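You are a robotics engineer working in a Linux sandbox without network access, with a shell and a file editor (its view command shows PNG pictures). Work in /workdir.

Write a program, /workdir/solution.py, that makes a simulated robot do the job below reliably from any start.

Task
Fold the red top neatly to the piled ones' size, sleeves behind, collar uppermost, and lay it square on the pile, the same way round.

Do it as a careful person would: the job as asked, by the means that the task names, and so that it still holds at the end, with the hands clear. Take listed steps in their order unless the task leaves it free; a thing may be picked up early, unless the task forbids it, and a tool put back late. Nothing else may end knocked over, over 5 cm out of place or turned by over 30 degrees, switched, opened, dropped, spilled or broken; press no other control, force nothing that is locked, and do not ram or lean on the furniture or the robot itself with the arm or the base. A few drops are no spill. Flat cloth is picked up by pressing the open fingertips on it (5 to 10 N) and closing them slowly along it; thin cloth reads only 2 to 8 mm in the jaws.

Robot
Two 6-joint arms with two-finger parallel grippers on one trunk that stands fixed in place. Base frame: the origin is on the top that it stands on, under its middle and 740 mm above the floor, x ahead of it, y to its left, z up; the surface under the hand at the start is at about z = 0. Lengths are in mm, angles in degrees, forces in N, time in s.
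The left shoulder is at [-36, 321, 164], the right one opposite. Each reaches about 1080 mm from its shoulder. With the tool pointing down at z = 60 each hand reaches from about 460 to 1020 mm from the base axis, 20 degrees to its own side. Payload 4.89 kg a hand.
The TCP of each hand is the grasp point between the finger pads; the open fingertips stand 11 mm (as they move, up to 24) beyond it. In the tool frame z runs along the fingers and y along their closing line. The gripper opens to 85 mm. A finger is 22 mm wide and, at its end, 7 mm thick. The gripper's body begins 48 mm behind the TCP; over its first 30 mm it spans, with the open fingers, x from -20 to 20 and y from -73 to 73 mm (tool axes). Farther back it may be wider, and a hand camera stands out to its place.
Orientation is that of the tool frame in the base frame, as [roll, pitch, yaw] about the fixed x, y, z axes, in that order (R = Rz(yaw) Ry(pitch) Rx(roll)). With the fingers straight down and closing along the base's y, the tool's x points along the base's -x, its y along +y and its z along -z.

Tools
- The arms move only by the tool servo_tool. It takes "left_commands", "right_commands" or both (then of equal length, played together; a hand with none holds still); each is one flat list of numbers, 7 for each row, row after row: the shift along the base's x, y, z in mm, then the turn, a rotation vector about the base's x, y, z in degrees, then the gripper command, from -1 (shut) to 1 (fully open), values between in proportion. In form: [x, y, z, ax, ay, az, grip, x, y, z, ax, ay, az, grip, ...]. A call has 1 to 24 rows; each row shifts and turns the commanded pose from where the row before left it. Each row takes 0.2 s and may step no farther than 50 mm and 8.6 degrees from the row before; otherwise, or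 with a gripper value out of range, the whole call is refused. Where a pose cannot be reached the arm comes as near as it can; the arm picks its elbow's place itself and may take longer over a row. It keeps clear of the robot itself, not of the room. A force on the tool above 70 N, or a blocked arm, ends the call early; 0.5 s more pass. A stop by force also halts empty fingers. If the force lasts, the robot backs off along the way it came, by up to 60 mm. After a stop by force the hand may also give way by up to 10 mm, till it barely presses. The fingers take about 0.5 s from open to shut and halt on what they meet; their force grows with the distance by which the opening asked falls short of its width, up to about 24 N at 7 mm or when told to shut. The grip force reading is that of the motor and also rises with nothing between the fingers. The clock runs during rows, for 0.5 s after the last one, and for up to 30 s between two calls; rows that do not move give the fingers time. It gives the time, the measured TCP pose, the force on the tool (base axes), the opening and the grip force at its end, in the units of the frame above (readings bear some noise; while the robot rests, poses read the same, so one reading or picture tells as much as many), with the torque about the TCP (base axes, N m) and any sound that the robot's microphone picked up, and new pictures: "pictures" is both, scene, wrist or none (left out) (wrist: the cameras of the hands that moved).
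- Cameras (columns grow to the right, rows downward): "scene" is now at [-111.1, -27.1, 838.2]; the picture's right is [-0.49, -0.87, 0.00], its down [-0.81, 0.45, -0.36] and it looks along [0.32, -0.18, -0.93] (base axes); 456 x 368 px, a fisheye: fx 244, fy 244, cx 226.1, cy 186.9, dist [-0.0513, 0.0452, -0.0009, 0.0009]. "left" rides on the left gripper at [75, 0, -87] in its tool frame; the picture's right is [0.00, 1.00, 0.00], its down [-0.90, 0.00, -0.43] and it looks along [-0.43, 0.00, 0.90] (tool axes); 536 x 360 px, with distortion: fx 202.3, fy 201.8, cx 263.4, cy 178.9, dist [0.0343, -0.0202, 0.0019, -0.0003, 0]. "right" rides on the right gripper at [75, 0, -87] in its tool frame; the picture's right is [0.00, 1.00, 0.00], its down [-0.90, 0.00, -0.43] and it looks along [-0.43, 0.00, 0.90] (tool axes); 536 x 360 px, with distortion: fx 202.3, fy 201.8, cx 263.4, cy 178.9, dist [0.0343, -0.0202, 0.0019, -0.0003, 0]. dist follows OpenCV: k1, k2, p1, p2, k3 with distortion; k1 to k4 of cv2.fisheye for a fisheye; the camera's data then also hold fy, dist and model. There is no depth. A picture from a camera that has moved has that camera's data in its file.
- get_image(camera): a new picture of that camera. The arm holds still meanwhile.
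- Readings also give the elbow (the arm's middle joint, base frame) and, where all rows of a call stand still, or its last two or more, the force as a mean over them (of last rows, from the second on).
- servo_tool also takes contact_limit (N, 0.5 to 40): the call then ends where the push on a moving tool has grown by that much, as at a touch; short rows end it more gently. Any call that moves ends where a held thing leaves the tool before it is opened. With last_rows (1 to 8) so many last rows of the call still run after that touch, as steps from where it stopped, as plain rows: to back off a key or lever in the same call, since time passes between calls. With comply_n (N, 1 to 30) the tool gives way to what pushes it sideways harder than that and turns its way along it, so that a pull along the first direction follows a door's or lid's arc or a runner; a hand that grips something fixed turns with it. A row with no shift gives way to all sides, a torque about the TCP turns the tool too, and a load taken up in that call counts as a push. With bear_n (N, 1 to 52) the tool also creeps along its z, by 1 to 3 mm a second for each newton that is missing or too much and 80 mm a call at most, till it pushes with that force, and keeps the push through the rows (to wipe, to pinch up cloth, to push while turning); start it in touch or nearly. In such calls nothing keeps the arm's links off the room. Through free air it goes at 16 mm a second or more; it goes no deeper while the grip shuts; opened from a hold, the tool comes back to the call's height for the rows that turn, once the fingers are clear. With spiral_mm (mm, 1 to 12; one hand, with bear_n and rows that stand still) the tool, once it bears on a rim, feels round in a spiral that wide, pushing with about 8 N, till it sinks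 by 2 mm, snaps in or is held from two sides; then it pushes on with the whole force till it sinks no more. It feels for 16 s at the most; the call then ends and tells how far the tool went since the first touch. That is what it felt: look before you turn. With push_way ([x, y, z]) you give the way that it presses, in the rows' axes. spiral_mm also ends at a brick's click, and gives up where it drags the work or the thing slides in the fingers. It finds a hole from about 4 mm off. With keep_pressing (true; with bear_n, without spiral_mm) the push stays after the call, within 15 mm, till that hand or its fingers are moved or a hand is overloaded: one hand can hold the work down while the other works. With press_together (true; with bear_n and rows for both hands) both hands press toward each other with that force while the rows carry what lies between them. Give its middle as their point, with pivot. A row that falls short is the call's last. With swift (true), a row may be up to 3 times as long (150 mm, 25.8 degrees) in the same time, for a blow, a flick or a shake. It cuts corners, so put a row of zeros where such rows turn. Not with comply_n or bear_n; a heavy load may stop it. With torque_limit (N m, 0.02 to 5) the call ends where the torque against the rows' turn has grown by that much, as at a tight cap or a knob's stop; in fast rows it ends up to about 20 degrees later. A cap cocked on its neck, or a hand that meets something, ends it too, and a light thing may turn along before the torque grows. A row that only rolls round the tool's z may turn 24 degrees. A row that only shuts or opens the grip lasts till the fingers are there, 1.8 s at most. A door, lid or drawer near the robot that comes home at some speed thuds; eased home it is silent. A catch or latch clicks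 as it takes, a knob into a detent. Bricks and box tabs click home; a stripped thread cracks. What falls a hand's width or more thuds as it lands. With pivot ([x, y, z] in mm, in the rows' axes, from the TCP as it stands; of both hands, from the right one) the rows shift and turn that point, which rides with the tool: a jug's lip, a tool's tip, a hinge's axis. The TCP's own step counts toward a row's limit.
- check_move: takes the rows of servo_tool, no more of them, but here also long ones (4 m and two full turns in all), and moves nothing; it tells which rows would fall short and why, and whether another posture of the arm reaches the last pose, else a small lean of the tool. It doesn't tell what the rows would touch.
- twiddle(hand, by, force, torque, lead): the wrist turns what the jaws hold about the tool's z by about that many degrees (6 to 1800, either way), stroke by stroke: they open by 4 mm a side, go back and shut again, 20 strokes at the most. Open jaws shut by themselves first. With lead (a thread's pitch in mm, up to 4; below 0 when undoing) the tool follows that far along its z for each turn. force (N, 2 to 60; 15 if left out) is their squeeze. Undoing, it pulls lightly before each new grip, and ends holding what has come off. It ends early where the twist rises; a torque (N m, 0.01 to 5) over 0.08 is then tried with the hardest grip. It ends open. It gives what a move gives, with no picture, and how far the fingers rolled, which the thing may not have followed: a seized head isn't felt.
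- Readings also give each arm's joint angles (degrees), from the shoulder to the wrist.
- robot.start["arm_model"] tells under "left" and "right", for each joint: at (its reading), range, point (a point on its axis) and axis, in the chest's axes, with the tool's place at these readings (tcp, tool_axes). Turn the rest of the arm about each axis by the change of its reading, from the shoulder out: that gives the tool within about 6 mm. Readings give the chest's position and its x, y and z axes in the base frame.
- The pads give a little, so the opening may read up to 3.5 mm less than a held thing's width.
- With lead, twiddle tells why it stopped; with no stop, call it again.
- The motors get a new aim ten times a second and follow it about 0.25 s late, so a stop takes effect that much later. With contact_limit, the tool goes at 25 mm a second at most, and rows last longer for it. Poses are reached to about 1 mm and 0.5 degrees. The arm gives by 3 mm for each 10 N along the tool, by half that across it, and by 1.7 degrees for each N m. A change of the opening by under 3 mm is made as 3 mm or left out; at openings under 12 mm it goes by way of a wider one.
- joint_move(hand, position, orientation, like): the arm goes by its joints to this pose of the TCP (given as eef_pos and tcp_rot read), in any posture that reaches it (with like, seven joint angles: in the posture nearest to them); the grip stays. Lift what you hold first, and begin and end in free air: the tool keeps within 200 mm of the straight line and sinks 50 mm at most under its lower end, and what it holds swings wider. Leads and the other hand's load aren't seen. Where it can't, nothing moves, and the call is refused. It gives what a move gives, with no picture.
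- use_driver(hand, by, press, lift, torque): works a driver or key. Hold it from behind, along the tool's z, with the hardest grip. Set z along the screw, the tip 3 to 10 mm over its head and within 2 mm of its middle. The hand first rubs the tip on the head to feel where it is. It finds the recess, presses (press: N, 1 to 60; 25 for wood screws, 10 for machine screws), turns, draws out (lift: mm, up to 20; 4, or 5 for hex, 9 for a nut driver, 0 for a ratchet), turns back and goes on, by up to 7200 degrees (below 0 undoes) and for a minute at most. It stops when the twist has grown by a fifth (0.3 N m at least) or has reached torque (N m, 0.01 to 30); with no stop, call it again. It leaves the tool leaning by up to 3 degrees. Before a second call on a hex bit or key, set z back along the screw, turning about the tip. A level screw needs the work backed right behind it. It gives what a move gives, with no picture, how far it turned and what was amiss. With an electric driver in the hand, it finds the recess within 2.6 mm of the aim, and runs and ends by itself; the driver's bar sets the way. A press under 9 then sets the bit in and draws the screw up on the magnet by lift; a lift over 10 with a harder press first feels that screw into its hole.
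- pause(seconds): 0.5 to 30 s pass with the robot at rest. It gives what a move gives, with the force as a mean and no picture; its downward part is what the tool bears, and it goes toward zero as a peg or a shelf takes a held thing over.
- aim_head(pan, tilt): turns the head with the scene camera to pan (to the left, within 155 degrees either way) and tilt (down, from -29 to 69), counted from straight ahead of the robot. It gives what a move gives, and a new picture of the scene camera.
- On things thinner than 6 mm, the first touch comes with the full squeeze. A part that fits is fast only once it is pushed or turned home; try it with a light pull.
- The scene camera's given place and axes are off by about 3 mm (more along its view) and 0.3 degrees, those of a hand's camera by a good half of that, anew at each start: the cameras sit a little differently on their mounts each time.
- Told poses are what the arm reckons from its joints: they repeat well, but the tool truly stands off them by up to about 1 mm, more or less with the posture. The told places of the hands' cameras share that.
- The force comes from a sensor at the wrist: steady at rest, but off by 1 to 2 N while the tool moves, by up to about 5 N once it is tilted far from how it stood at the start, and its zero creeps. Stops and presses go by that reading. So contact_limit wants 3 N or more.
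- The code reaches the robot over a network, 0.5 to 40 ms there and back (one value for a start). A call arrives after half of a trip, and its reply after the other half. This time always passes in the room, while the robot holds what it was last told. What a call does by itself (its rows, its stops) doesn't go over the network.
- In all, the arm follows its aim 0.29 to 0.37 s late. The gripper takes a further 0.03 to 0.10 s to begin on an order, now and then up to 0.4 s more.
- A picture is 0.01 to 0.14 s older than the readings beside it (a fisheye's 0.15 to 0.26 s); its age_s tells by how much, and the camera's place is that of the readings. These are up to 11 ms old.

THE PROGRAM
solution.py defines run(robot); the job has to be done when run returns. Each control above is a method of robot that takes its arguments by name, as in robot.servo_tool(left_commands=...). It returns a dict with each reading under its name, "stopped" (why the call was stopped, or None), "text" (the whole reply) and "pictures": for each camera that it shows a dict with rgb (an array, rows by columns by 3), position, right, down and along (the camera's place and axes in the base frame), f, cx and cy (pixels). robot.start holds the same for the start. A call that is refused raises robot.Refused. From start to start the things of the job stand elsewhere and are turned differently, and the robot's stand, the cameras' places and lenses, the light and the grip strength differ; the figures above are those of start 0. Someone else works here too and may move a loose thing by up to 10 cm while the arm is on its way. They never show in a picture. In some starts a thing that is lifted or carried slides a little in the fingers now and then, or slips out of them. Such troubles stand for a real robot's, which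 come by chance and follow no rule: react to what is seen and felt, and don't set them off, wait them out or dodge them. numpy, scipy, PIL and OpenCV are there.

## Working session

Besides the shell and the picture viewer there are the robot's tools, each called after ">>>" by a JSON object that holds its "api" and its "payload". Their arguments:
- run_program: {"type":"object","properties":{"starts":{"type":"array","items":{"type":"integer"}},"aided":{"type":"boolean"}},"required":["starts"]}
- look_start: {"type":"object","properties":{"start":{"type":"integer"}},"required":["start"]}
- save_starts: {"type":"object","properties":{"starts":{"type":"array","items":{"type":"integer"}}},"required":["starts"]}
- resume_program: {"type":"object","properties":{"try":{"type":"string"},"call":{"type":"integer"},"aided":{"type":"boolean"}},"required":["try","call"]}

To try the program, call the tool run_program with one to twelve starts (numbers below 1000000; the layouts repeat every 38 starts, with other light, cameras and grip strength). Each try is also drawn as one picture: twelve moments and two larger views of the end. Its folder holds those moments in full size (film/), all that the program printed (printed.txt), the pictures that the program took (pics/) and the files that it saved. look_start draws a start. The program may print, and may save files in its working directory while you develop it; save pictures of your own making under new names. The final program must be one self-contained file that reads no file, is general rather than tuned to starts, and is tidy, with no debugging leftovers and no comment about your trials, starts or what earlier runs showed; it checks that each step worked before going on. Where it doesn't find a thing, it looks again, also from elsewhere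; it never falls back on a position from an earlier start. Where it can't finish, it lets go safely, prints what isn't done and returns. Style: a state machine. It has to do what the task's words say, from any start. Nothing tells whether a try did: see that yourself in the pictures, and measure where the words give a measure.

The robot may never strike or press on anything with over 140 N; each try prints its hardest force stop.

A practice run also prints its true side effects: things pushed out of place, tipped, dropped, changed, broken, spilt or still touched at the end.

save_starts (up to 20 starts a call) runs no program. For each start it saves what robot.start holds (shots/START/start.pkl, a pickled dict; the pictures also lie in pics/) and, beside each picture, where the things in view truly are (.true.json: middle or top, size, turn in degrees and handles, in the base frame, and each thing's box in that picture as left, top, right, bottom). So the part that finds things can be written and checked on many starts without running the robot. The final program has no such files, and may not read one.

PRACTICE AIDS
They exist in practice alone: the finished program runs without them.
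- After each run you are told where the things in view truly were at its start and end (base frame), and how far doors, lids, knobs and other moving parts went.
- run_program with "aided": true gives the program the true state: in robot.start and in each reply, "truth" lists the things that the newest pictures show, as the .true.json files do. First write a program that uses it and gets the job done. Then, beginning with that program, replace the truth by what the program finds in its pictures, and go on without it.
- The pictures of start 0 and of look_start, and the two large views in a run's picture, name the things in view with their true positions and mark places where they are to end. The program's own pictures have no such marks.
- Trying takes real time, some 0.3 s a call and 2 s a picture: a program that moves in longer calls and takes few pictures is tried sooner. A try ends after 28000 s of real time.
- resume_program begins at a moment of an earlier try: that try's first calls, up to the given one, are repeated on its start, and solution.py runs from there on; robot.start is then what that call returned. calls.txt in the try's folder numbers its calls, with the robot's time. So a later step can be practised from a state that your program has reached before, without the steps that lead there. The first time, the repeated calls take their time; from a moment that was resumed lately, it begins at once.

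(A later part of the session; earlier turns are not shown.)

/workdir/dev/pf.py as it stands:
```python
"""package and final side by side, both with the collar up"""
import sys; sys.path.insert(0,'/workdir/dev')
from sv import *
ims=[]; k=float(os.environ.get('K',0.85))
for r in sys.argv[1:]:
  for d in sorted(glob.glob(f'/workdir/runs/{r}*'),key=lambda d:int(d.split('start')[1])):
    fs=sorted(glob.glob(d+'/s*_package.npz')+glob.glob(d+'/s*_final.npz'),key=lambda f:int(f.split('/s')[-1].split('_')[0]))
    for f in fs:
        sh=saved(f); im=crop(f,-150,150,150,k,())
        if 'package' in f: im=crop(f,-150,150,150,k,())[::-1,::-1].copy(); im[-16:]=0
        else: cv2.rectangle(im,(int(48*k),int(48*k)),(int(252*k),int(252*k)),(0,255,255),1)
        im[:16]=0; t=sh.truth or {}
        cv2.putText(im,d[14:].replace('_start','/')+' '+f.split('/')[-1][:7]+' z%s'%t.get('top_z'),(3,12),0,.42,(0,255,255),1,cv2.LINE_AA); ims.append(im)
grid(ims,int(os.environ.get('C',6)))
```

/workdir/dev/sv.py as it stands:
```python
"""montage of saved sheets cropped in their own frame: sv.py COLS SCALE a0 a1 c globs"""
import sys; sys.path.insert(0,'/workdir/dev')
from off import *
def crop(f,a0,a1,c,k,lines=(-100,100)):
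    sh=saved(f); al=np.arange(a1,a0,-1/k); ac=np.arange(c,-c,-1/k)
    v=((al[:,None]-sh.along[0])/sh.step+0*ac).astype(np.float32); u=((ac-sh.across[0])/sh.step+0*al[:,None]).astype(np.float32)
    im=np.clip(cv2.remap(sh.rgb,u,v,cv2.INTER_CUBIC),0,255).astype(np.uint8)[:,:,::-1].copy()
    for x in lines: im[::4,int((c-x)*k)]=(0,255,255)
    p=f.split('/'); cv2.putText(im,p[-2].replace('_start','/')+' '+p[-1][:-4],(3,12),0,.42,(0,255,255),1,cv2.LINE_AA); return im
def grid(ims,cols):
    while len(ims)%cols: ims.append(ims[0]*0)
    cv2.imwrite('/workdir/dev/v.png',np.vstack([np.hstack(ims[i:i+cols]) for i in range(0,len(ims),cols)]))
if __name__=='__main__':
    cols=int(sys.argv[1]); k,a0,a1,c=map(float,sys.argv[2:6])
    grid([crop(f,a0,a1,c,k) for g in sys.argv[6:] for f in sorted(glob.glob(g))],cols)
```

```bash
cd /workdir; K=1.25 C=4 python3 dev/pf.py 034; ls runs | tail -12; ls runs/034* | head -40
```

```text
033_start0
033_start25
033_start3
033_start5
033_start7
033_start8
034_start12
034_start14
034_start2
034_start21
034_start36
034_start7
runs/034_start12:
calls.txt
film
film.png
job_0000.0_survey.pkl
job_0003.4_clear_shoulder.pkl
job_0019.5_choose_places.pkl
job_0021.8_take_heap.pkl
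job_0034.8_hand_over.pkl
job_0046.3_hand_over.pkl
job_0061.2_stretch.pkl
job_0074.1_take_hem.pkl
job_0094.6_read_face.pkl
job_0099.2_take_cuff.pkl
job_0109.2_draw_crease.pkl
job_0122.0_lay_sleeve.pkl
job_0129.2_fold_corner.pkl
job_0131.5_take_cuff.pkl
job_0141.5_draw_crease.pkl
job_0143.9_lay_sleeve.pkl
job_0148.4_fold_corner.pkl
job_0157.3_take_shoulders.pkl
job_0171.5_fold_in_half.pkl
job_0177.8_lay_on_pile.pkl
job_0206.1_verify.pkl
log.txt
pics
printed.txt
s01_pile.npz
s01_pile.png
s02_tip.npz
s02_tip.png
s03_tip.npz
s03_tip.png
s04_hem.npz
s04_hem.png
s05_flat.npz
s05_flat.png
s06_neck.npz
s06_neck.png
```

View /workdir/dev/v.png

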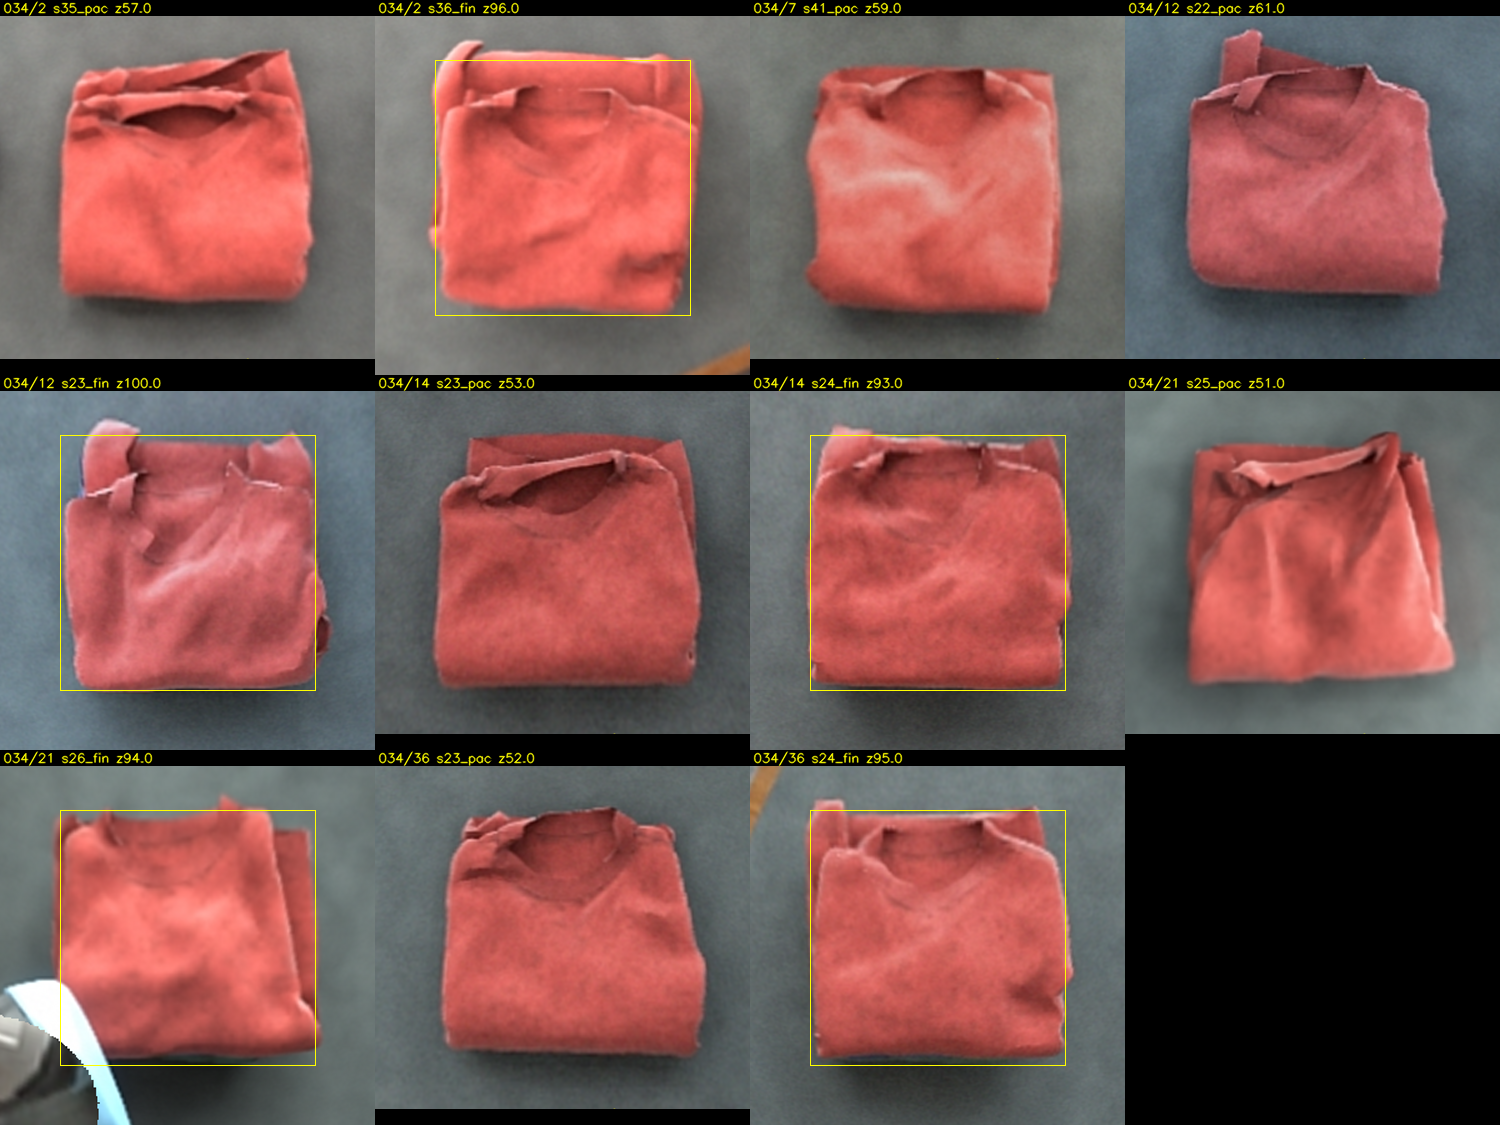

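View /workdir/runs/034_start21/film.png

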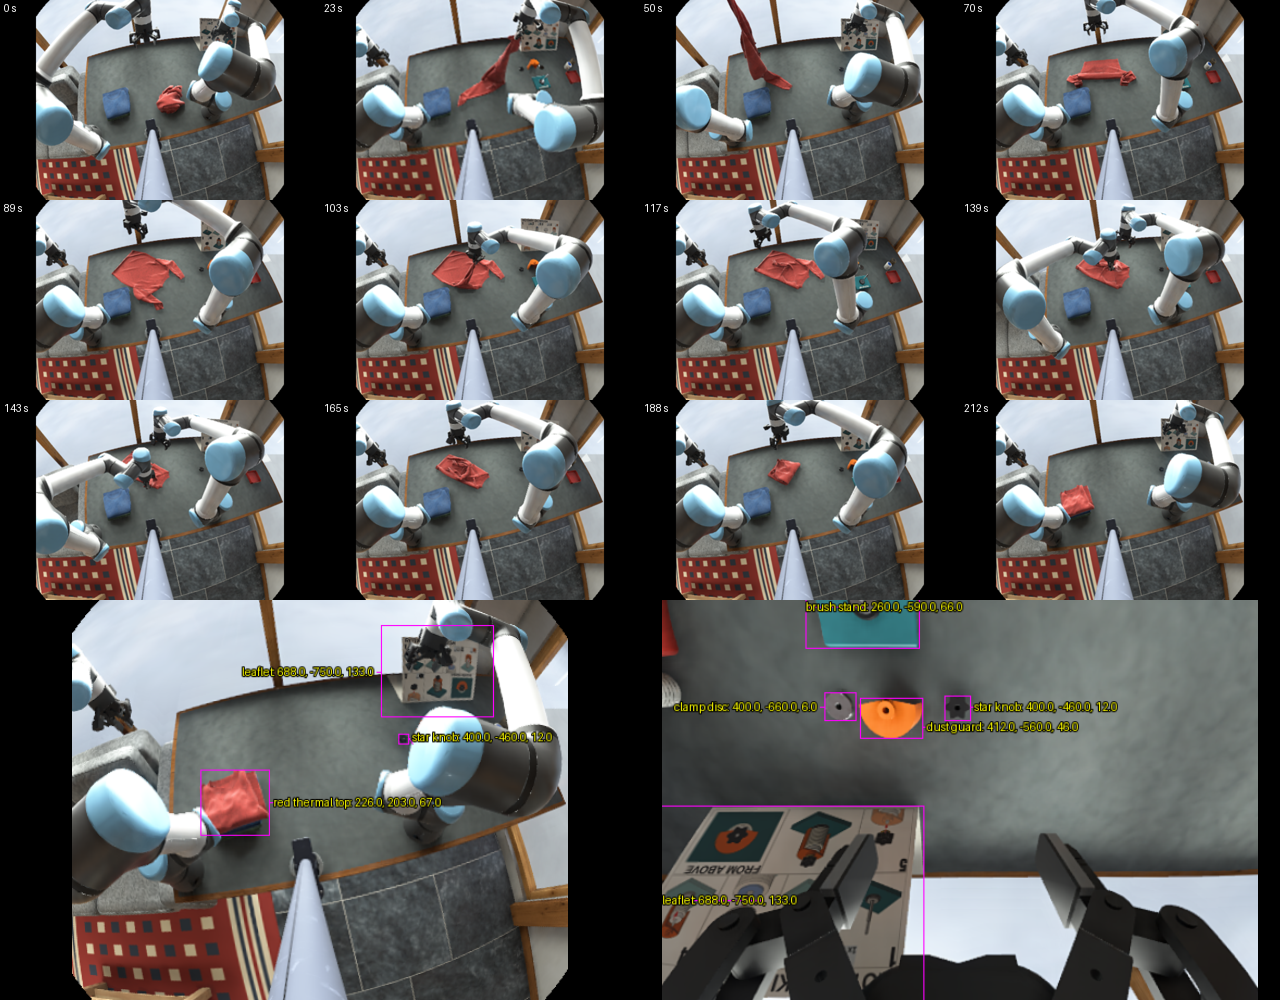

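```bash
cd /workdir; cat runs/034_start21/printed.txt; tail -30 runs/034_start21/log.txt; ls runs/034_start21/film runs/034_start21/pics | tail -30
```

```text
Done.
#81 servo6 t=185.0 r=1939 [450. 470. 354.] w24.1 f[-0.  0. -0.] [287. 204. 224.] w85.3 f[ 0. -0.  0.]
      T [498. -60.   8.] [450. -11.   6.] [509.  19.   7.] [484.  26.   6.] neck [521.  30.  27.] 0.2
   measured [197. 192.] [3. 2. 7. 1.] fill 92.5
pile Pile(frame=Frame(origin=([247., 198.]), heading=(6.338255897955061)), length=(197.82695531815926), width=(193.43774732446704), height=50.0) 31.6
#82 servo7 t=187.5 r=1944 [450. 470. 354.] w24.1 f[ 0.  0. -1.] [464. -29. 308.] w85.3 f[-0. -0. -0.]
      T [498. -60.   8.] [450. -11.   6.] [509.  19.   7.] [484.  26.   6.] neck [521.  30.  27.] 0.2
   measured [196. 210.] [7. 3. 3. 8.] fill 89.2
package 1.9 197.2 211.3 out 7.9 pile 197.8 193.4
   at [-3.  4.] []
   plans [('left+right', 13, 18)]
#83 servo15 t=193.2 r=1969 [373. -47.  46.] w61.6 f[-0.  0.  0.] [ 474. -128.   48.] w61.2 f[0. 0. 0.]
      T [498. -60.   7.] [450. -11.   5.] [510.  20.   7.] [484.  26.   5.] neck [521.  31.  27.] 0.2
#84 servo5 t=195.9 r=2043 [393. -25.  28.] w35.6 f[ 0. -2.  9.] [ 495. -105.   34.] w9.7 f[ 2.  0. 13.]
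      T [501. -55.   7.] [455.  -4.   6.] [512.  23.   5.] [485.  31.   6.] neck [537.  63.   4.] 0.2
#85 servo14 t=200.4 r=2122 [375. 277. 254.] w9.7 f[ 0. -1. -1.] [392. 148. 257.] w8.3 f[ 1.  0. -1.]
      T [385. 163. 160.] [366. 242. 144.] [404. 206. 111.] [406. 234. 124.] neck [414. 222.  70.] 0.1
   pile shift [0. 0.]
#86 servo16 t=204.4 r=2189 [164. 246.  95.] w9.7 f[2. 0. 5.] [179. 118.  93.] w8.3 f[1. 3. 2.]
      T [249. 154.  59.] [247. 234.  58.] [298. 203.  57.] [284. 228.  58.] neck [342. 225.  60.] 0.2
#87 servo5 t=207.2 r=2212 [122. 242. 185.] w32.4 f[ 1.  1. -1.] [136. 114. 187.] w32.4 f[0. 1. 2.]
      T [250. 153.  61.] [248. 235.  57.] [299. 203.  57.] [284. 228.  57.] neck [343. 224.  60.] 0.2
STATE verify
#88 servo5 t=209.3 r=2224 [450. 470. 353.] w32.4 f[ 0.  0. -1.] [263. 201. 358.] w85.3 f[-0.  0. -0.]
      T [250. 153.  61.] [248. 235.  57.] [299. 203.  57.] [284. 228.  57.] neck [343. 224.  60.] 0.2
#89 servo6 t=211.6 r=2243 [450. 470. 353.] w32.4 f[-0.  0. -1.] [ 451. -468.  341.] w85.3 f[ 0. -1.  0.]
      T [250. 153.  61.] [248. 235.  57.] [299. 203.  57.] [284. 228.  57.] neck [343. 224.  60.] 0.2
   measured [207. 212.] [ 5. 11.  2.  5.] fill 86.9
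package 3.3 208.4 212.7 out 11.2 pile 197.8 193.4
FINAL [6. 3.] astray [11. 13.] [] true neck [93.  7.]
PRINT Done.
080_right.json
080_right.png
080_scene.json
080_scene.png
087_scene.json
087_scene.png
090_scene.json
090_scene.png
091_left.json
091_left.png
091_right.json
091_right.png
091_scene.json
091_scene.png
092_left.json
092_left.png
092_right.json
092_right.png
092_scene.json
092_scene.png
095_scene.json
095_scene.png
098_left.json
098_left.png
098_right.json
098_right.png
098_scene.json
098_scene.png
099_scene.json
099_scene.png
```

View /workdir/runs/034_start2/film.png

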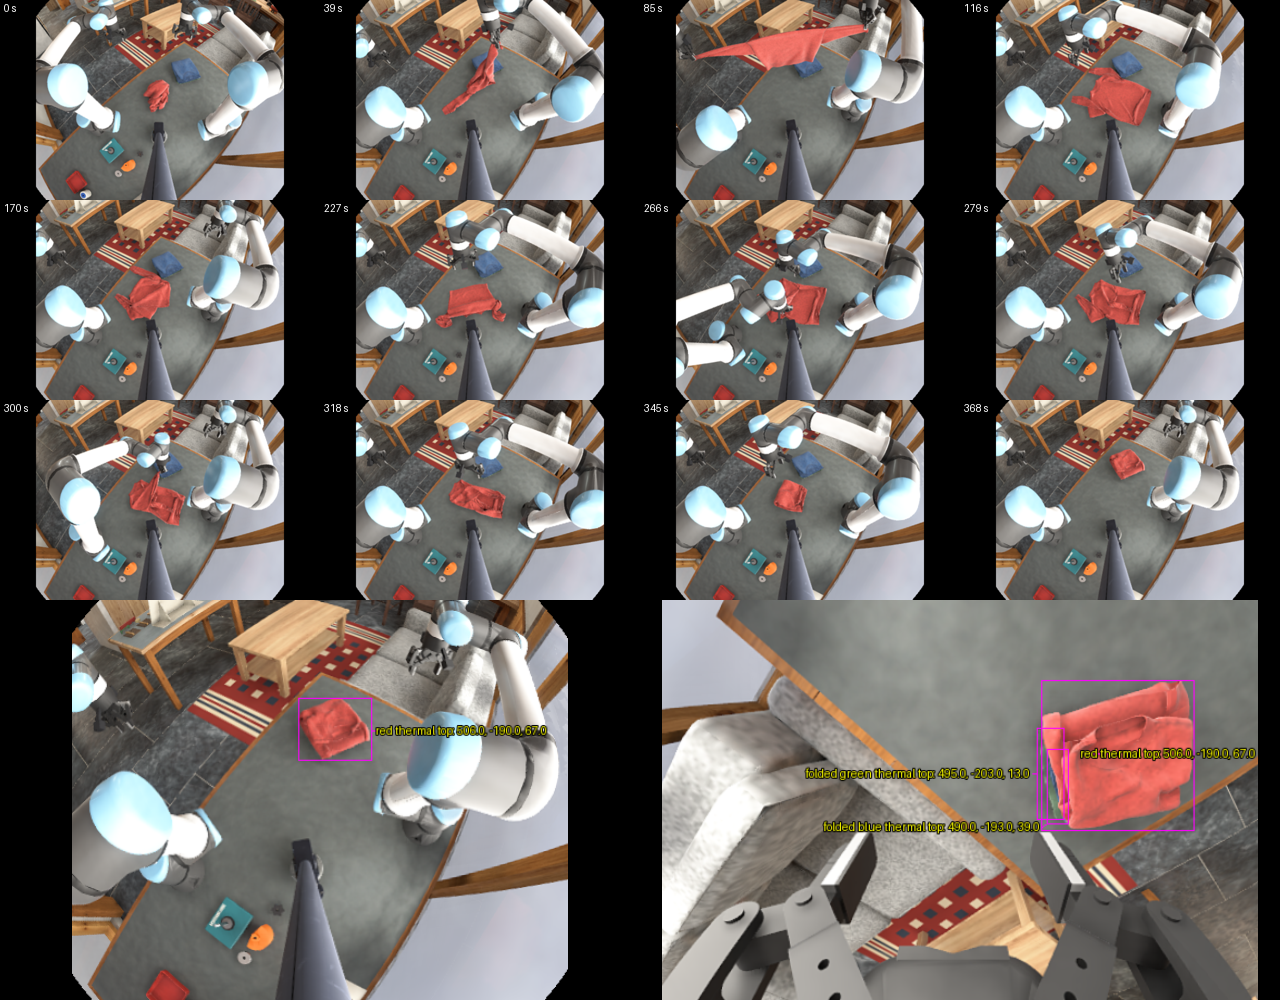

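```bash
cd /workdir; grep -v "^      T" runs/034_start2/log.txt | sed -n 20,135p | cut -c1-190; ls runs/034_start2/*.png; cat dev/sv.py dev/pf.py
```

```text
   measured [194. 189.] [1. 1. 1. 8.] fill 93.8
pile Pile(frame=Frame(origin=([ 494., -196.]), heading=(200.00954447186834)), length=(195.39332978106822), width=(190.4557218520769), height=50.0) 32.9
place lane 1 [ 140. -240.] 60.0 9
side cost 1 0.3
place lane -1 [400. 180.] -120.0 14
side cost -1 6.2
side 1
STATE take_heap
#10 servo3 t=26.7 r=51 [450. 470. 340.] w85.1 f[ 0. -0.  0.] [ 449. -469.  340.] w85.1 f[-0.  0.  0.]
   pile shift [ 4. -1.]
   plans [('right', -25, 34), ('right', -22, 40), ('right', -19, 40), ('right', -19, 40), ('right', 7, 40)]
#11 servo7 t=29.1 r=67 [450. 470. 340.] w85.1 f[0. 0. 0.] [192.  41.  47.] w60.0 f[-0. -0.  0.]
#12 servo4 t=31.3 r=99 [450. 470. 340.] w85.1 f[0. 0. 1.] [192.  41.  26.] w7.6 f[ 0.  0. -0.]
STATE hand_over
place trail right [160. 120.] -60.0 3
#13 servo24 t=37.5 r=202 [450. 470. 340.] w85.1 f[0. 0. 1.] [ 356. -204.  377.] w7.2 f[-1.  1. -1.]
#14 servo2 t=38.5 r=219 [450. 470. 340.] w85.1 f[1. 0. 1.] [ 356. -204.  376.] w7.2 f[-1.  1. -1.]
tip [-32.  53.] -6 height 350
hang 755.4
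   plans [('left', 0, 22)]
#15 servo6 t=40.7 r=245 [198. 153.  44.] w64.2 f[ 0. -0.  1.] [ 356. -204.  376.] w7.2 f[-1.  1. -1.]
#16 servo4 t=43.2 r=287 [199. 152.  25.] w5.3 f[-0. -0.  4.] [ 356. -204.  376.] w7.2 f[-1.  1. -1.]
STATE hand_over
place trail left [ 180. -120.] 75.0 2
#17 servo3 t=44.7 r=341 [198. 153. 243.] w5.3 f[ 0.  0. -0.] [ 356. -204.  376.] w7.2 f[-1.  1. -1.]
#18 servo1 t=45.6 r=373 [199. 153. 244.] w5.3 f[ 0. -0. -0.] [ 313. -127.  375.] w7.2 f[-1.  0. -1.]
#19 servo1 t=47.1 r=420 [199. 152. 244.] w5.3 f[ 0. -0. -0.] [ 311. -128.  374.] w60.4 f[-0.  1. -0.]
#20 servo4 t=48.8 r=466 [199. 152. 244.] w5.3 f[ 0. -0. -0.] [ 449. -470.  349.] w60.4 f[-0.  0. -0.]
#21 servo22 t=54.3 r=579 [276. 250. 554.] w4.9 f[-0. -0. -1.] [ 449. -470.  348.] w60.4 f[-1.  1.  0.]
tip [-47. -79.] 18 height 530
hang 954.2
   plans [('right', 1, 30)]
#22 servo6 t=56.4 r=608 [277. 250. 554.] w4.9 f[-0. -0. -1.] [ 244. -158.   47.] w64.2 f[-0.  0.  0.]
#23 servo4 t=58.6 r=643 [277. 250. 554.] w4.9 f[-0. -0. -1.] [ 246. -156.   29.] w7.2 f[-1.  1.  5.]
STATE stretch
place hem [320. -20.] 180.0 3
#24 servo8 t=61.3 r=708 [358. 327. 496.] w4.9 f[-0. -0. -0.] [ 368. -357.  495.] w7.2 f[-1.  1. -0.]
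#25 servo1 t=62.2 r=726 [358. 353. 495.] w4.9 f[-1. -1. -0.] [ 367. -383.  496.] w7.2 f[-0.  1. -1.]
   pull 742.0 0.5
#26 servo1 t=63.1 r=745 [358. 379. 495.] w4.9 f[-0. -1. -1.] [ 367. -408.  496.] w7.2 f[-0.  2. -1.]
   pull 794.0 0.7
#27 servo1 t=64.0 r=764 [358. 405. 495.] w4.9 f[ 0. -3. -0.] [ 367. -434.  496.] w7.2 f[ 0.  4. -0.]
   pull 846.0 2.6
taut 846.0 slack 0.6 body 28.5 216.0 219.0
STATE hand_over
#29 servo1 t=64.9 r=787 [358. 405. 495.] w4.9 f[-0. -3. -0.] [ 368. -434.  496.] w7.2 f[-0.  4. -1.]
#30 servo3 t=66.2 r=812 [296. 199. 496.] w4.9 f[-0. -0. -1.] [ 304. -219.  496.] w7.2 f[-0.  2. -1.]
#31 servo1 t=67.8 r=847 [297. 198. 492.] w60.4 f[-0.  1.  0.] [ 305. -218.  496.] w7.2 f[ 0.  2. -1.]
#32 servo5 t=69.6 r=872 [449. 470. 348.] w60.4 f[-0.  0.  0.] [ 305. -218.  496.] w7.2 f[ 0.  1. -1.]
#33 servo21 t=74.7 r=933 [450. 470. 348.] w60.4 f[0. 0. 0.] [ 353. -209.  553.] w6.8 f[-0.  1. -1.]
tip [-23.  62.] -5 height 530
hang 927.7
   plans [('left', 0, 25)]
#34 servo6 t=76.9 r=954 [199. 144.  45.] w64.2 f[0. 0. 0.] [ 353. -209.  553.] w6.8 f[-1.  1. -1.]
#35 servo4 t=79.1 r=976 [199. 144.  26.] w4.2 f[-0.  0.  4.] [ 353. -209.  553.] w6.8 f[-0.  1. -1.]
STATE stretch
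#36 servo8 t=81.4 r=1004 [359. 324. 494.] w4.2 f[ 0. -0. -0.] [ 366. -364.  494.] w6.8 f[-1.  1. -1.]
#37 servo1 t=82.3 r=1014 [360. 350. 494.] w4.2 f[ 0. -1. -0.] [ 366. -391.  494.] w6.8 f[-1.  1. -0.]
   pull 742.0 0.2
#38 servo1 t=83.4 r=1023 [359. 377. 495.] w4.2 f[ 0. -2.  0.] [ 366. -416.  494.] w6.8 f[-0.  2. -1.]
   pull 794.0 0.8
#39 servo1 t=84.3 r=1031 [360. 402. 494.] w4.2 f[ 1. -2.  0.] [ 366. -442.  494.] w6.8 f[-1.  4. -1.]
   pull 846.0 2.0
#40 servo1 t=85.2 r=1040 [359. 415. 494.] w4.2 f[ 1. -5. -0.] [ 366. -455.  494.] w6.8 f[-1.  5. -1.]
   pull 872.0 4.1
taut 872.0 slack 0.9 body 33.0 285.0 243.0
  plan 51 4 4.0 fingers-base left 7 12 [173. 377. 154.] [ 41. -32.] [  8. -16. 132.  68.  66. -71.]
#42 servo18 t=89.8 r=1119 [113. 150.  91.] w4.2 f[1. 0. 1.] [ 117. -182.   91.] w6.5 f[-0.  1.  0.]
#43 servo4 t=91.3 r=1136 [112. 150. 161.] w54.7 f[ 1. -0.  1.] [ 116. -183.  166.] w55.1 f[0. 1. 1.]
STATE take_hem
#44 servo6 t=93.3 r=1144 [450. 470. 350.] w54.7 f[-0.  0.  0.] [300. -20. 314.] w85.1 f[-0. -0.  0.]
hem [293. -30.] 177 273 0.7
   pile shift [ 4. -2.]
   plans [('right+left', 24, 16)]
#45 servo7 t=96.5 r=1149 [289.  85.  50.] w42.2 f[ 0. -0.  1.] [ 277. -141.   50.] w42.2 f[-0.  0. -0.]
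#46 servo4 t=98.7 r=1167 [290.  85.  26.] w2.3 f[-1.  0.  5.] [ 278. -140.   27.] w3.4 f[-1.  0.  5.]
#47 servo24 t=104.2 r=1224 [263. 222. 414.] w2.3 f[ 1. -0.  0.] [477.  96. 414.] w3.4 f[-1.  1. -0.]
#48 servo15 t=108.1 r=1271 [  51. -150.   45.] w2.3 f[ 1. -1. -1.] [ 267. -284.   49.] w3.4 f[-1.  2. -0.]
#49 servo5 t=109.8 r=1287 [  61. -133.  137.] w30.4 f[-0. -1. -2.] [ 280. -262.  138.] w30.4 f[-1.  1.  1.]
STATE read_face
#50 servo9 t=112.6 r=1295 [450. 470. 354.] w30.4 f[ 1. -0.  0.] [272. -11. 377.] w85.1 f[ 0. -0. -0.]
flat [387. -16.] -2.1 length 403.0 width 299.0
#51 servo5 t=114.8 r=1301 [450. 471. 354.] w30.4 f[ 0. -0.  1.] [360. 109. 104.] w85.1 f[-0.  0.  0.]
   tips 9.4 -17.0 10.8 -22.0
   depth 11.0
   face 181.5
neck [249. -20.] true [247. -18.] front True TRUE 1.0
STATE turn_over
#52 servo2 t=116.2 r=1305 [450. 470. 354.] w30.4 f[0. 0. 0.] [370.  84. 334.] w85.1 f[-0.  0.  1.]
cuff -1 [ 491. -120.] [ 516. -118.] -162.9
cuff 1 [490. 138.] [514. 126.] -174.4
   plans [('left', 0, 40), ('right', 0, 40)]
#53 servo7 t=118.7 r=1308 [510.  72.  46.] w64.2 f[0. 0. 1.] [ 450. -469.  340.] w85.1 f[-1.  1.  0.]
#54 servo4 t=121.1 r=1327 [510.  72.  26.] w4.9 f[0. 0. 1.] [ 450. -469.  340.] w85.1 f[ 0.  0. -0.]
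STATE hand_over
#55 servo24 t=127.0 r=1406 [278. 253. 556.] w4.6 f[-1. -0. -1.] [ 450. -469.  340.] w85.1 f[-0.  0.  0.]
#56 servo1 t=127.9 r=1417 [278. 253. 556.] w4.6 f[-0. -0. -1.] [ 450. -469.  340.] w85.1 f[-0. -0.  0.]
tip [-41. -76.] 38 height 530
hang 947.8
   plans [('right', 1, 19)]
#57 servo7 t=130.2 r=1438 [278. 253. 555.] w4.6 f[-0. -1. -1.] [ 240. -146.   47.] w63.8 f[-1.  0.  1.]
#58 servo4 t=132.3 r=1461 [278. 253. 555.] w4.6 f[-0. -0. -1.] [ 240. -144.   28.] w6.8 f[0. 0. 2.]
STATE stretch
#59 servo8 t=134.8 r=1501 [361. 329. 496.] w4.6 f[-0. -1. -0.] [ 366. -354.  496.] w6.5 f[-0.  1. -1.]
#60 servo1 t=135.8 r=1516 [361. 354. 496.] w4.6 f[ 0. -1. -0.] [ 367. -382.  496.] w6.5 f[-0.  1. -0.]
   pull 742.0 0.2
#61 servo1 t=136.7 r=1527 [362. 380. 496.] w4.6 f[-0. -1. -0.] [ 367. -408.  496.] w6.5 f[ 0.  2. -0.]
   pull 794.0 0.4
#62 servo1 t=137.6 r=1537 [361. 406. 496.] w4.6 f[ 0. -1. -0.] [ 367. -434.  496.] w6.5 f[-0.  2. -0.]
   pull 846.0 0.7
#63 servo1 t=138.5 r=1547 [361. 432. 496.] w4.6 f[ 0. -2. -0.] [ 368. -460.  496.] w6.5 f[-1.  3. -0.]
   pull 898.0 2.0
#64 servo1 t=139.4 r=1557 [361. 445. 496.] w4.6 f[-0. -4. -1.] [ 368. -472.  497.] w6.5 f[-1.  5. -0.]
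   pull 924.0 3.9
taut 924.0 slack 0.9 body -4.5 282.0 258.0
#66 servo16 t=143.6 r=1617 [124. 150.  91.] w4.6 f[1. 0. 1.] [ 135. -182.   90.] w6.1 f[0. 1. 0.]
runs/034_start2/film.png
runs/034_start2/s01_pile.png
runs/034_start2/s02_tip.png
runs/034_start2/s03_tip.png
runs/034_start2/s04_tip.png
runs/034_start2/s05_hem.png
runs/034_start2/s06_flat.png
runs/034_start2/s07_neck.png
runs/034_start2/s08_flat.png
runs/034_start2/s09_tip.png
runs/034_start2/s10_hem.png
runs/034_start2/s11_flat.png
runs/034_start2/s12_tip.png
runs/034_start2/s13_tip.png
runs/034_start2/s14_tip.png
runs/034_start2/s15_tip.png
runs/034_start2/s16_hem.png
runs/034_start2/s17_flat.png
runs/034_start2/s18_neck.png
runs/034_start2/s19_flat.png
runs/034_start2/s20_crease.png
runs/034_start2/s21_crease.png
runs/034_start2/s22_crease.png
runs/034_start2/s23_crease.png
runs/034_start2/s24_flat.png
runs/034_start2/s25_flat.png
runs/034_start2/s26_crease.png
runs/034_start2/s27_crease.png
runs/034_start2/s28_crease.png
runs/034_start2/s29_crease.png
runs/034_start2/s30_crease.png
runs/034_start2/s31_flat.png
runs/034_start2/s32_strip.png
runs/034_start2/s33_drawn.png
runs/034_start2/s34_pile.png
runs/034_start2/s35_package.png
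runs/034_start2/s36_final.png
"""montage of saved sheets cropped in their own frame: sv.py COLS SCALE a0 a1 c globs"""
import sys; sys.path.insert(0,'/workdir/dev')
from off import *
def crop(f,a0,a1,c,k,lines=(-100,100)):
    sh=saved(f); al=np.arange(a1,a0,-1/k); ac=np.arange(c,-c,-1/k)
    v=((al[:,None]-sh.along[0])/sh.step+0*ac).astype(np.float32); u=((ac-sh.across[0])/sh.step+0*al[:,None]).astype(np.float32)
    im=np.clip(cv2.remap(sh.rgb,u,v,cv2.INTER_CUBIC),0,255).astype(np.uint8)[:,:,::-1].copy()
    for x in lines: im[::4,int((c-x)*k)]=(0,255,255)
    p=f.split('/'); cv2.putText(im,p[-2].replace('_start','/')+' '+p[-1][:-4],(3,12),0,.42,(0,255,255),1,cv2.LINE_AA); return im
def grid(ims,cols):
    while len(ims)%cols: ims.append(ims[0]*0)
    cv2.imwrite('/workdir/dev/v.png',np.vstack([np.hstack(ims[i:i+cols]) for i in range(0,len(ims),cols)]))
if __name__=='__main__':
    cols=int(sys.argv[1]); k,a0,a1,c=map(float,sys.argv[2:6])
    grid([crop(f,a0,a1,c,k) for g in sys.argv[6:] for f in sorted(glob.glob(g))],cols)
"""package and final side by side, both with the collar up"""
import sys; sys.path.insert(0,'/workdir/dev')
from sv import *
ims=[]; k=float(os.environ.get('K',0.85))
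for r in sys.argv[1:]:
  for d in sorted(glob.glob(f'/workdir/runs/{r}*'),key=lambda d:int(d.split('start')[1])):
    fs=sorted(glob.glob(d+'/s*_package.npz')+glob.glob(d+'/s*_final.npz'),key=lambda f:int(f.split('/s')[-1].split('_')[0]))
    for f in fs:
        sh=saved(f); im=crop(f,-150,150,150,k,())
        if 'package' in f: im=crop(f,-150,150,150,k,())[::-1,::-1].copy(); im[-16:]=0
        else: cv2.rectangle(im,(int(48*k),int(48*k)),(int(252*k),int(252*k)),(0,255,255),1)
        im[:16]=0; t=sh.truth or {}
        cv2.putText(im,d[14:].replace('_start','/')+' '+f.split('/')[-1][:7]+' z%s'%t.get('top_z'),(3,12),0,.42,(0,255,255),1,cv2.LINE_AA); ims.append(im)
grid(ims,int(os.environ.get('C',6)))
```

```bash
cd /workdir; grep -v "^      T" runs/034_start2/log.txt | sed -n 135,155p | cut -c1-190; grep -A3 "^#7[0-6] " runs/034_start2/log.txt | grep "  T" | cut -c1-150; python3 - <<'E'
import cv2,glob,numpy as np
d='/workdir/runs/034_start2/'
ims=[cv2.imread(d+f) for f in ('s05_hem.png','s10_hem.png','s11_flat.png','s16_hem.png','s17_flat.png','s06_flat.png')]
ims=[cv2.resize(i,(500,int(500*i.shape[0]/i.shape[1]))) for i in ims]
H=max(i.shape[0] for i in ims); ims=[np.pad(i,((0,H-i.shape[0]),(0,0),(0,0))) for i in ims]
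cv2.imwrite('dev/v.png',np.vstack([np.hstack(ims[:3]),np.hstack(ims[3:])]))
E
```

```text
#66 servo16 t=143.6 r=1617 [124. 150.  91.] w4.6 f[1. 0. 1.] [ 135. -182.   90.] w6.1 f[0. 1. 0.]
#67 servo4 t=145.1 r=1635 [125. 151. 157.] w55.1 f[1. 0. 1.] [ 133. -184.  168.] w55.5 f[-0.  1.  0.]
STATE take_hem
#68 servo6 t=147.1 r=1643 [448. 471. 350.] w55.1 f[ 0.  0. -0.] [301. -19. 314.] w85.1 f[ 0.  0. -0.]
hem [298. -27.] 179 284 0.7
   pile shift [ 4. -2.]
   plans [('left+right', 25, 13)]
#69 servo7 t=149.9 r=1647 [289.  95.  50.] w42.2 f[ 0. -0.  1.] [ 286. -144.   51.] w42.2 f[-0.  0.  0.]
#70 servo4 t=152.1 r=1668 [290.  94.  26.] w2.3 f[-0.  0.  4.] [ 287. -143.   28.] w3.4 f[0. 1. 3.]
#71 servo24 t=157.6 r=1733 [258. 225. 415.] w2.3 f[ 1. -0. -0.] [482.  94. 414.] w3.0 f[-0.  1. -1.]
#72 servo15 t=161.2 r=1776 [  42. -154.   48.] w1.9 f[ 1. -1.  0.] [ 267. -274.   46.] w3.0 f[-0.  2.  0.]
#73 servo6 t=163.3 r=1794 [  53. -134.  136.] w30.4 f[ 0. -1. -1.] [ 276. -258.  138.] w30.4 f[-0.  1.  0.]
STATE read_face
#74 servo7 t=165.7 r=1818 [450. 470. 354.] w30.0 f[0. 0. 0.] [343. -53. 369.] w85.1 f[-1.  0.  0.]
flat [385. -30.] -4.0 length 260.0 width 145.0
PRINT read_face: the top does not lie flat
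STATE start_over
#75 servo1 t=167.3 r=1820 [450. 471. 351.] w50.2 f[ 0. -0.  1.] [343. -53. 369.] w85.1 f[-0.  1. -0.]
#76 servo8 t=169.8 r=1823 [450. 471. 351.] w50.2 f[ 0. -0.  1.] [ 450. -470.  341.] w85.1 f[0. 0. 0.]
STATE take_heap
   pile shift [ 4. -2.]
      T [ 116. -188.   19.] [105. 167.   5.] [227. 130.   3.] [ 225. -187.    2.] neck [260. -26.   7.] 0.4
      T [542. 102. -78.] [317. 355. -39.] [237. 195.  57.] [422.  82.  70.] neck [365. 151.   2.] 0.2
      T [549.  59.   4.] [327. 201.  12.] [181.  98.   4.] [403. -46.   1.] neck [333.  88.   6.] 0.7
      T [549.  58.   4.] [328. 201.  12.] [182.  99.   4.] [403. -46.   1.] neck [334.  89.   4.] 0.7
      T [549.  58.   4.] [328. 200.  12.] [182. 101.   3.] [403. -46.   1.] neck [335.  90.   4.] 0.5
      T [549.  58.   4.] [328. 200.  12.] [182. 101.   3.] [403. -46.   1.] neck [335.  90.   4.] 0.5
      T [549.  58.   4.] [328. 200.  12.] [182. 101.   3.] [403. -46.   1.] neck [335.  90.   4.] 0.5
      T [549.  58.   4.] [328. 200.  12.] [182. 101.   3.] [403. -46.   1.] neck [335.  90.   4.] 0.5
```

View /workdir/dev/v.png

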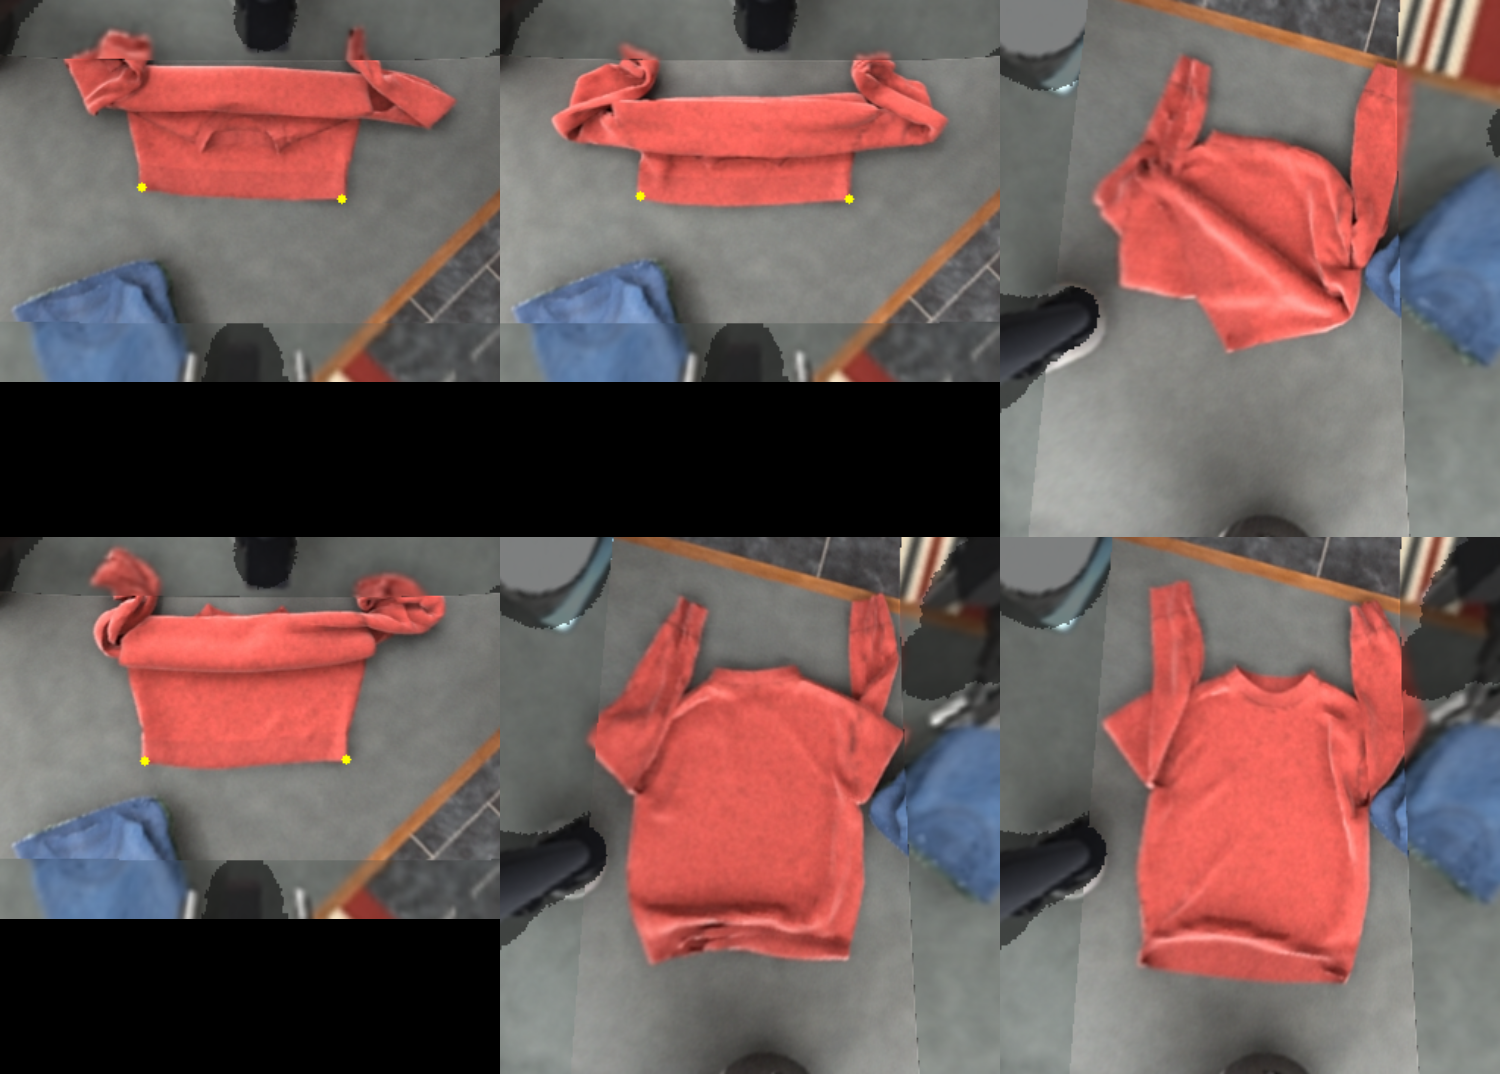

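```bash
cd /workdir; cat > dev/flats.py <<'E'
"""first flat view of each lay (the one before a neck), strip and drawn"""
import sys; sys.path.insert(0,'/workdir/dev')
from sv import *
ims=[]; k=float(os.environ.get('K',0.62))
for r in sys.argv[1:]:
  for d in sorted(glob.glob(f'/workdir/runs/{r}*'),key=lambda d:int(d.split('start')[1])):
    fs=sorted(glob.glob(d+'/s*.npz'),key=lambda f:int(f.split('/s')[-1].split('_')[0]))
    necks=[i for i,f in enumerate(fs) if 'neck' in f]
    pick=[fs[necks[-1]-1]] if necks else []
    pick+=[f for f in fs if 'strip' in f][-1:]+[f for f in fs if 'drawn' in f][-1:]
    row=[crop(f,-50,460,190,k) for f in pick]
    while row and len(row)<3: row.append(row[0]*0)
    ims+=row
grid(ims,int(os.environ.get('C',6)))
E
python3 dev/flats.py 034
```

```text
(no output)
```

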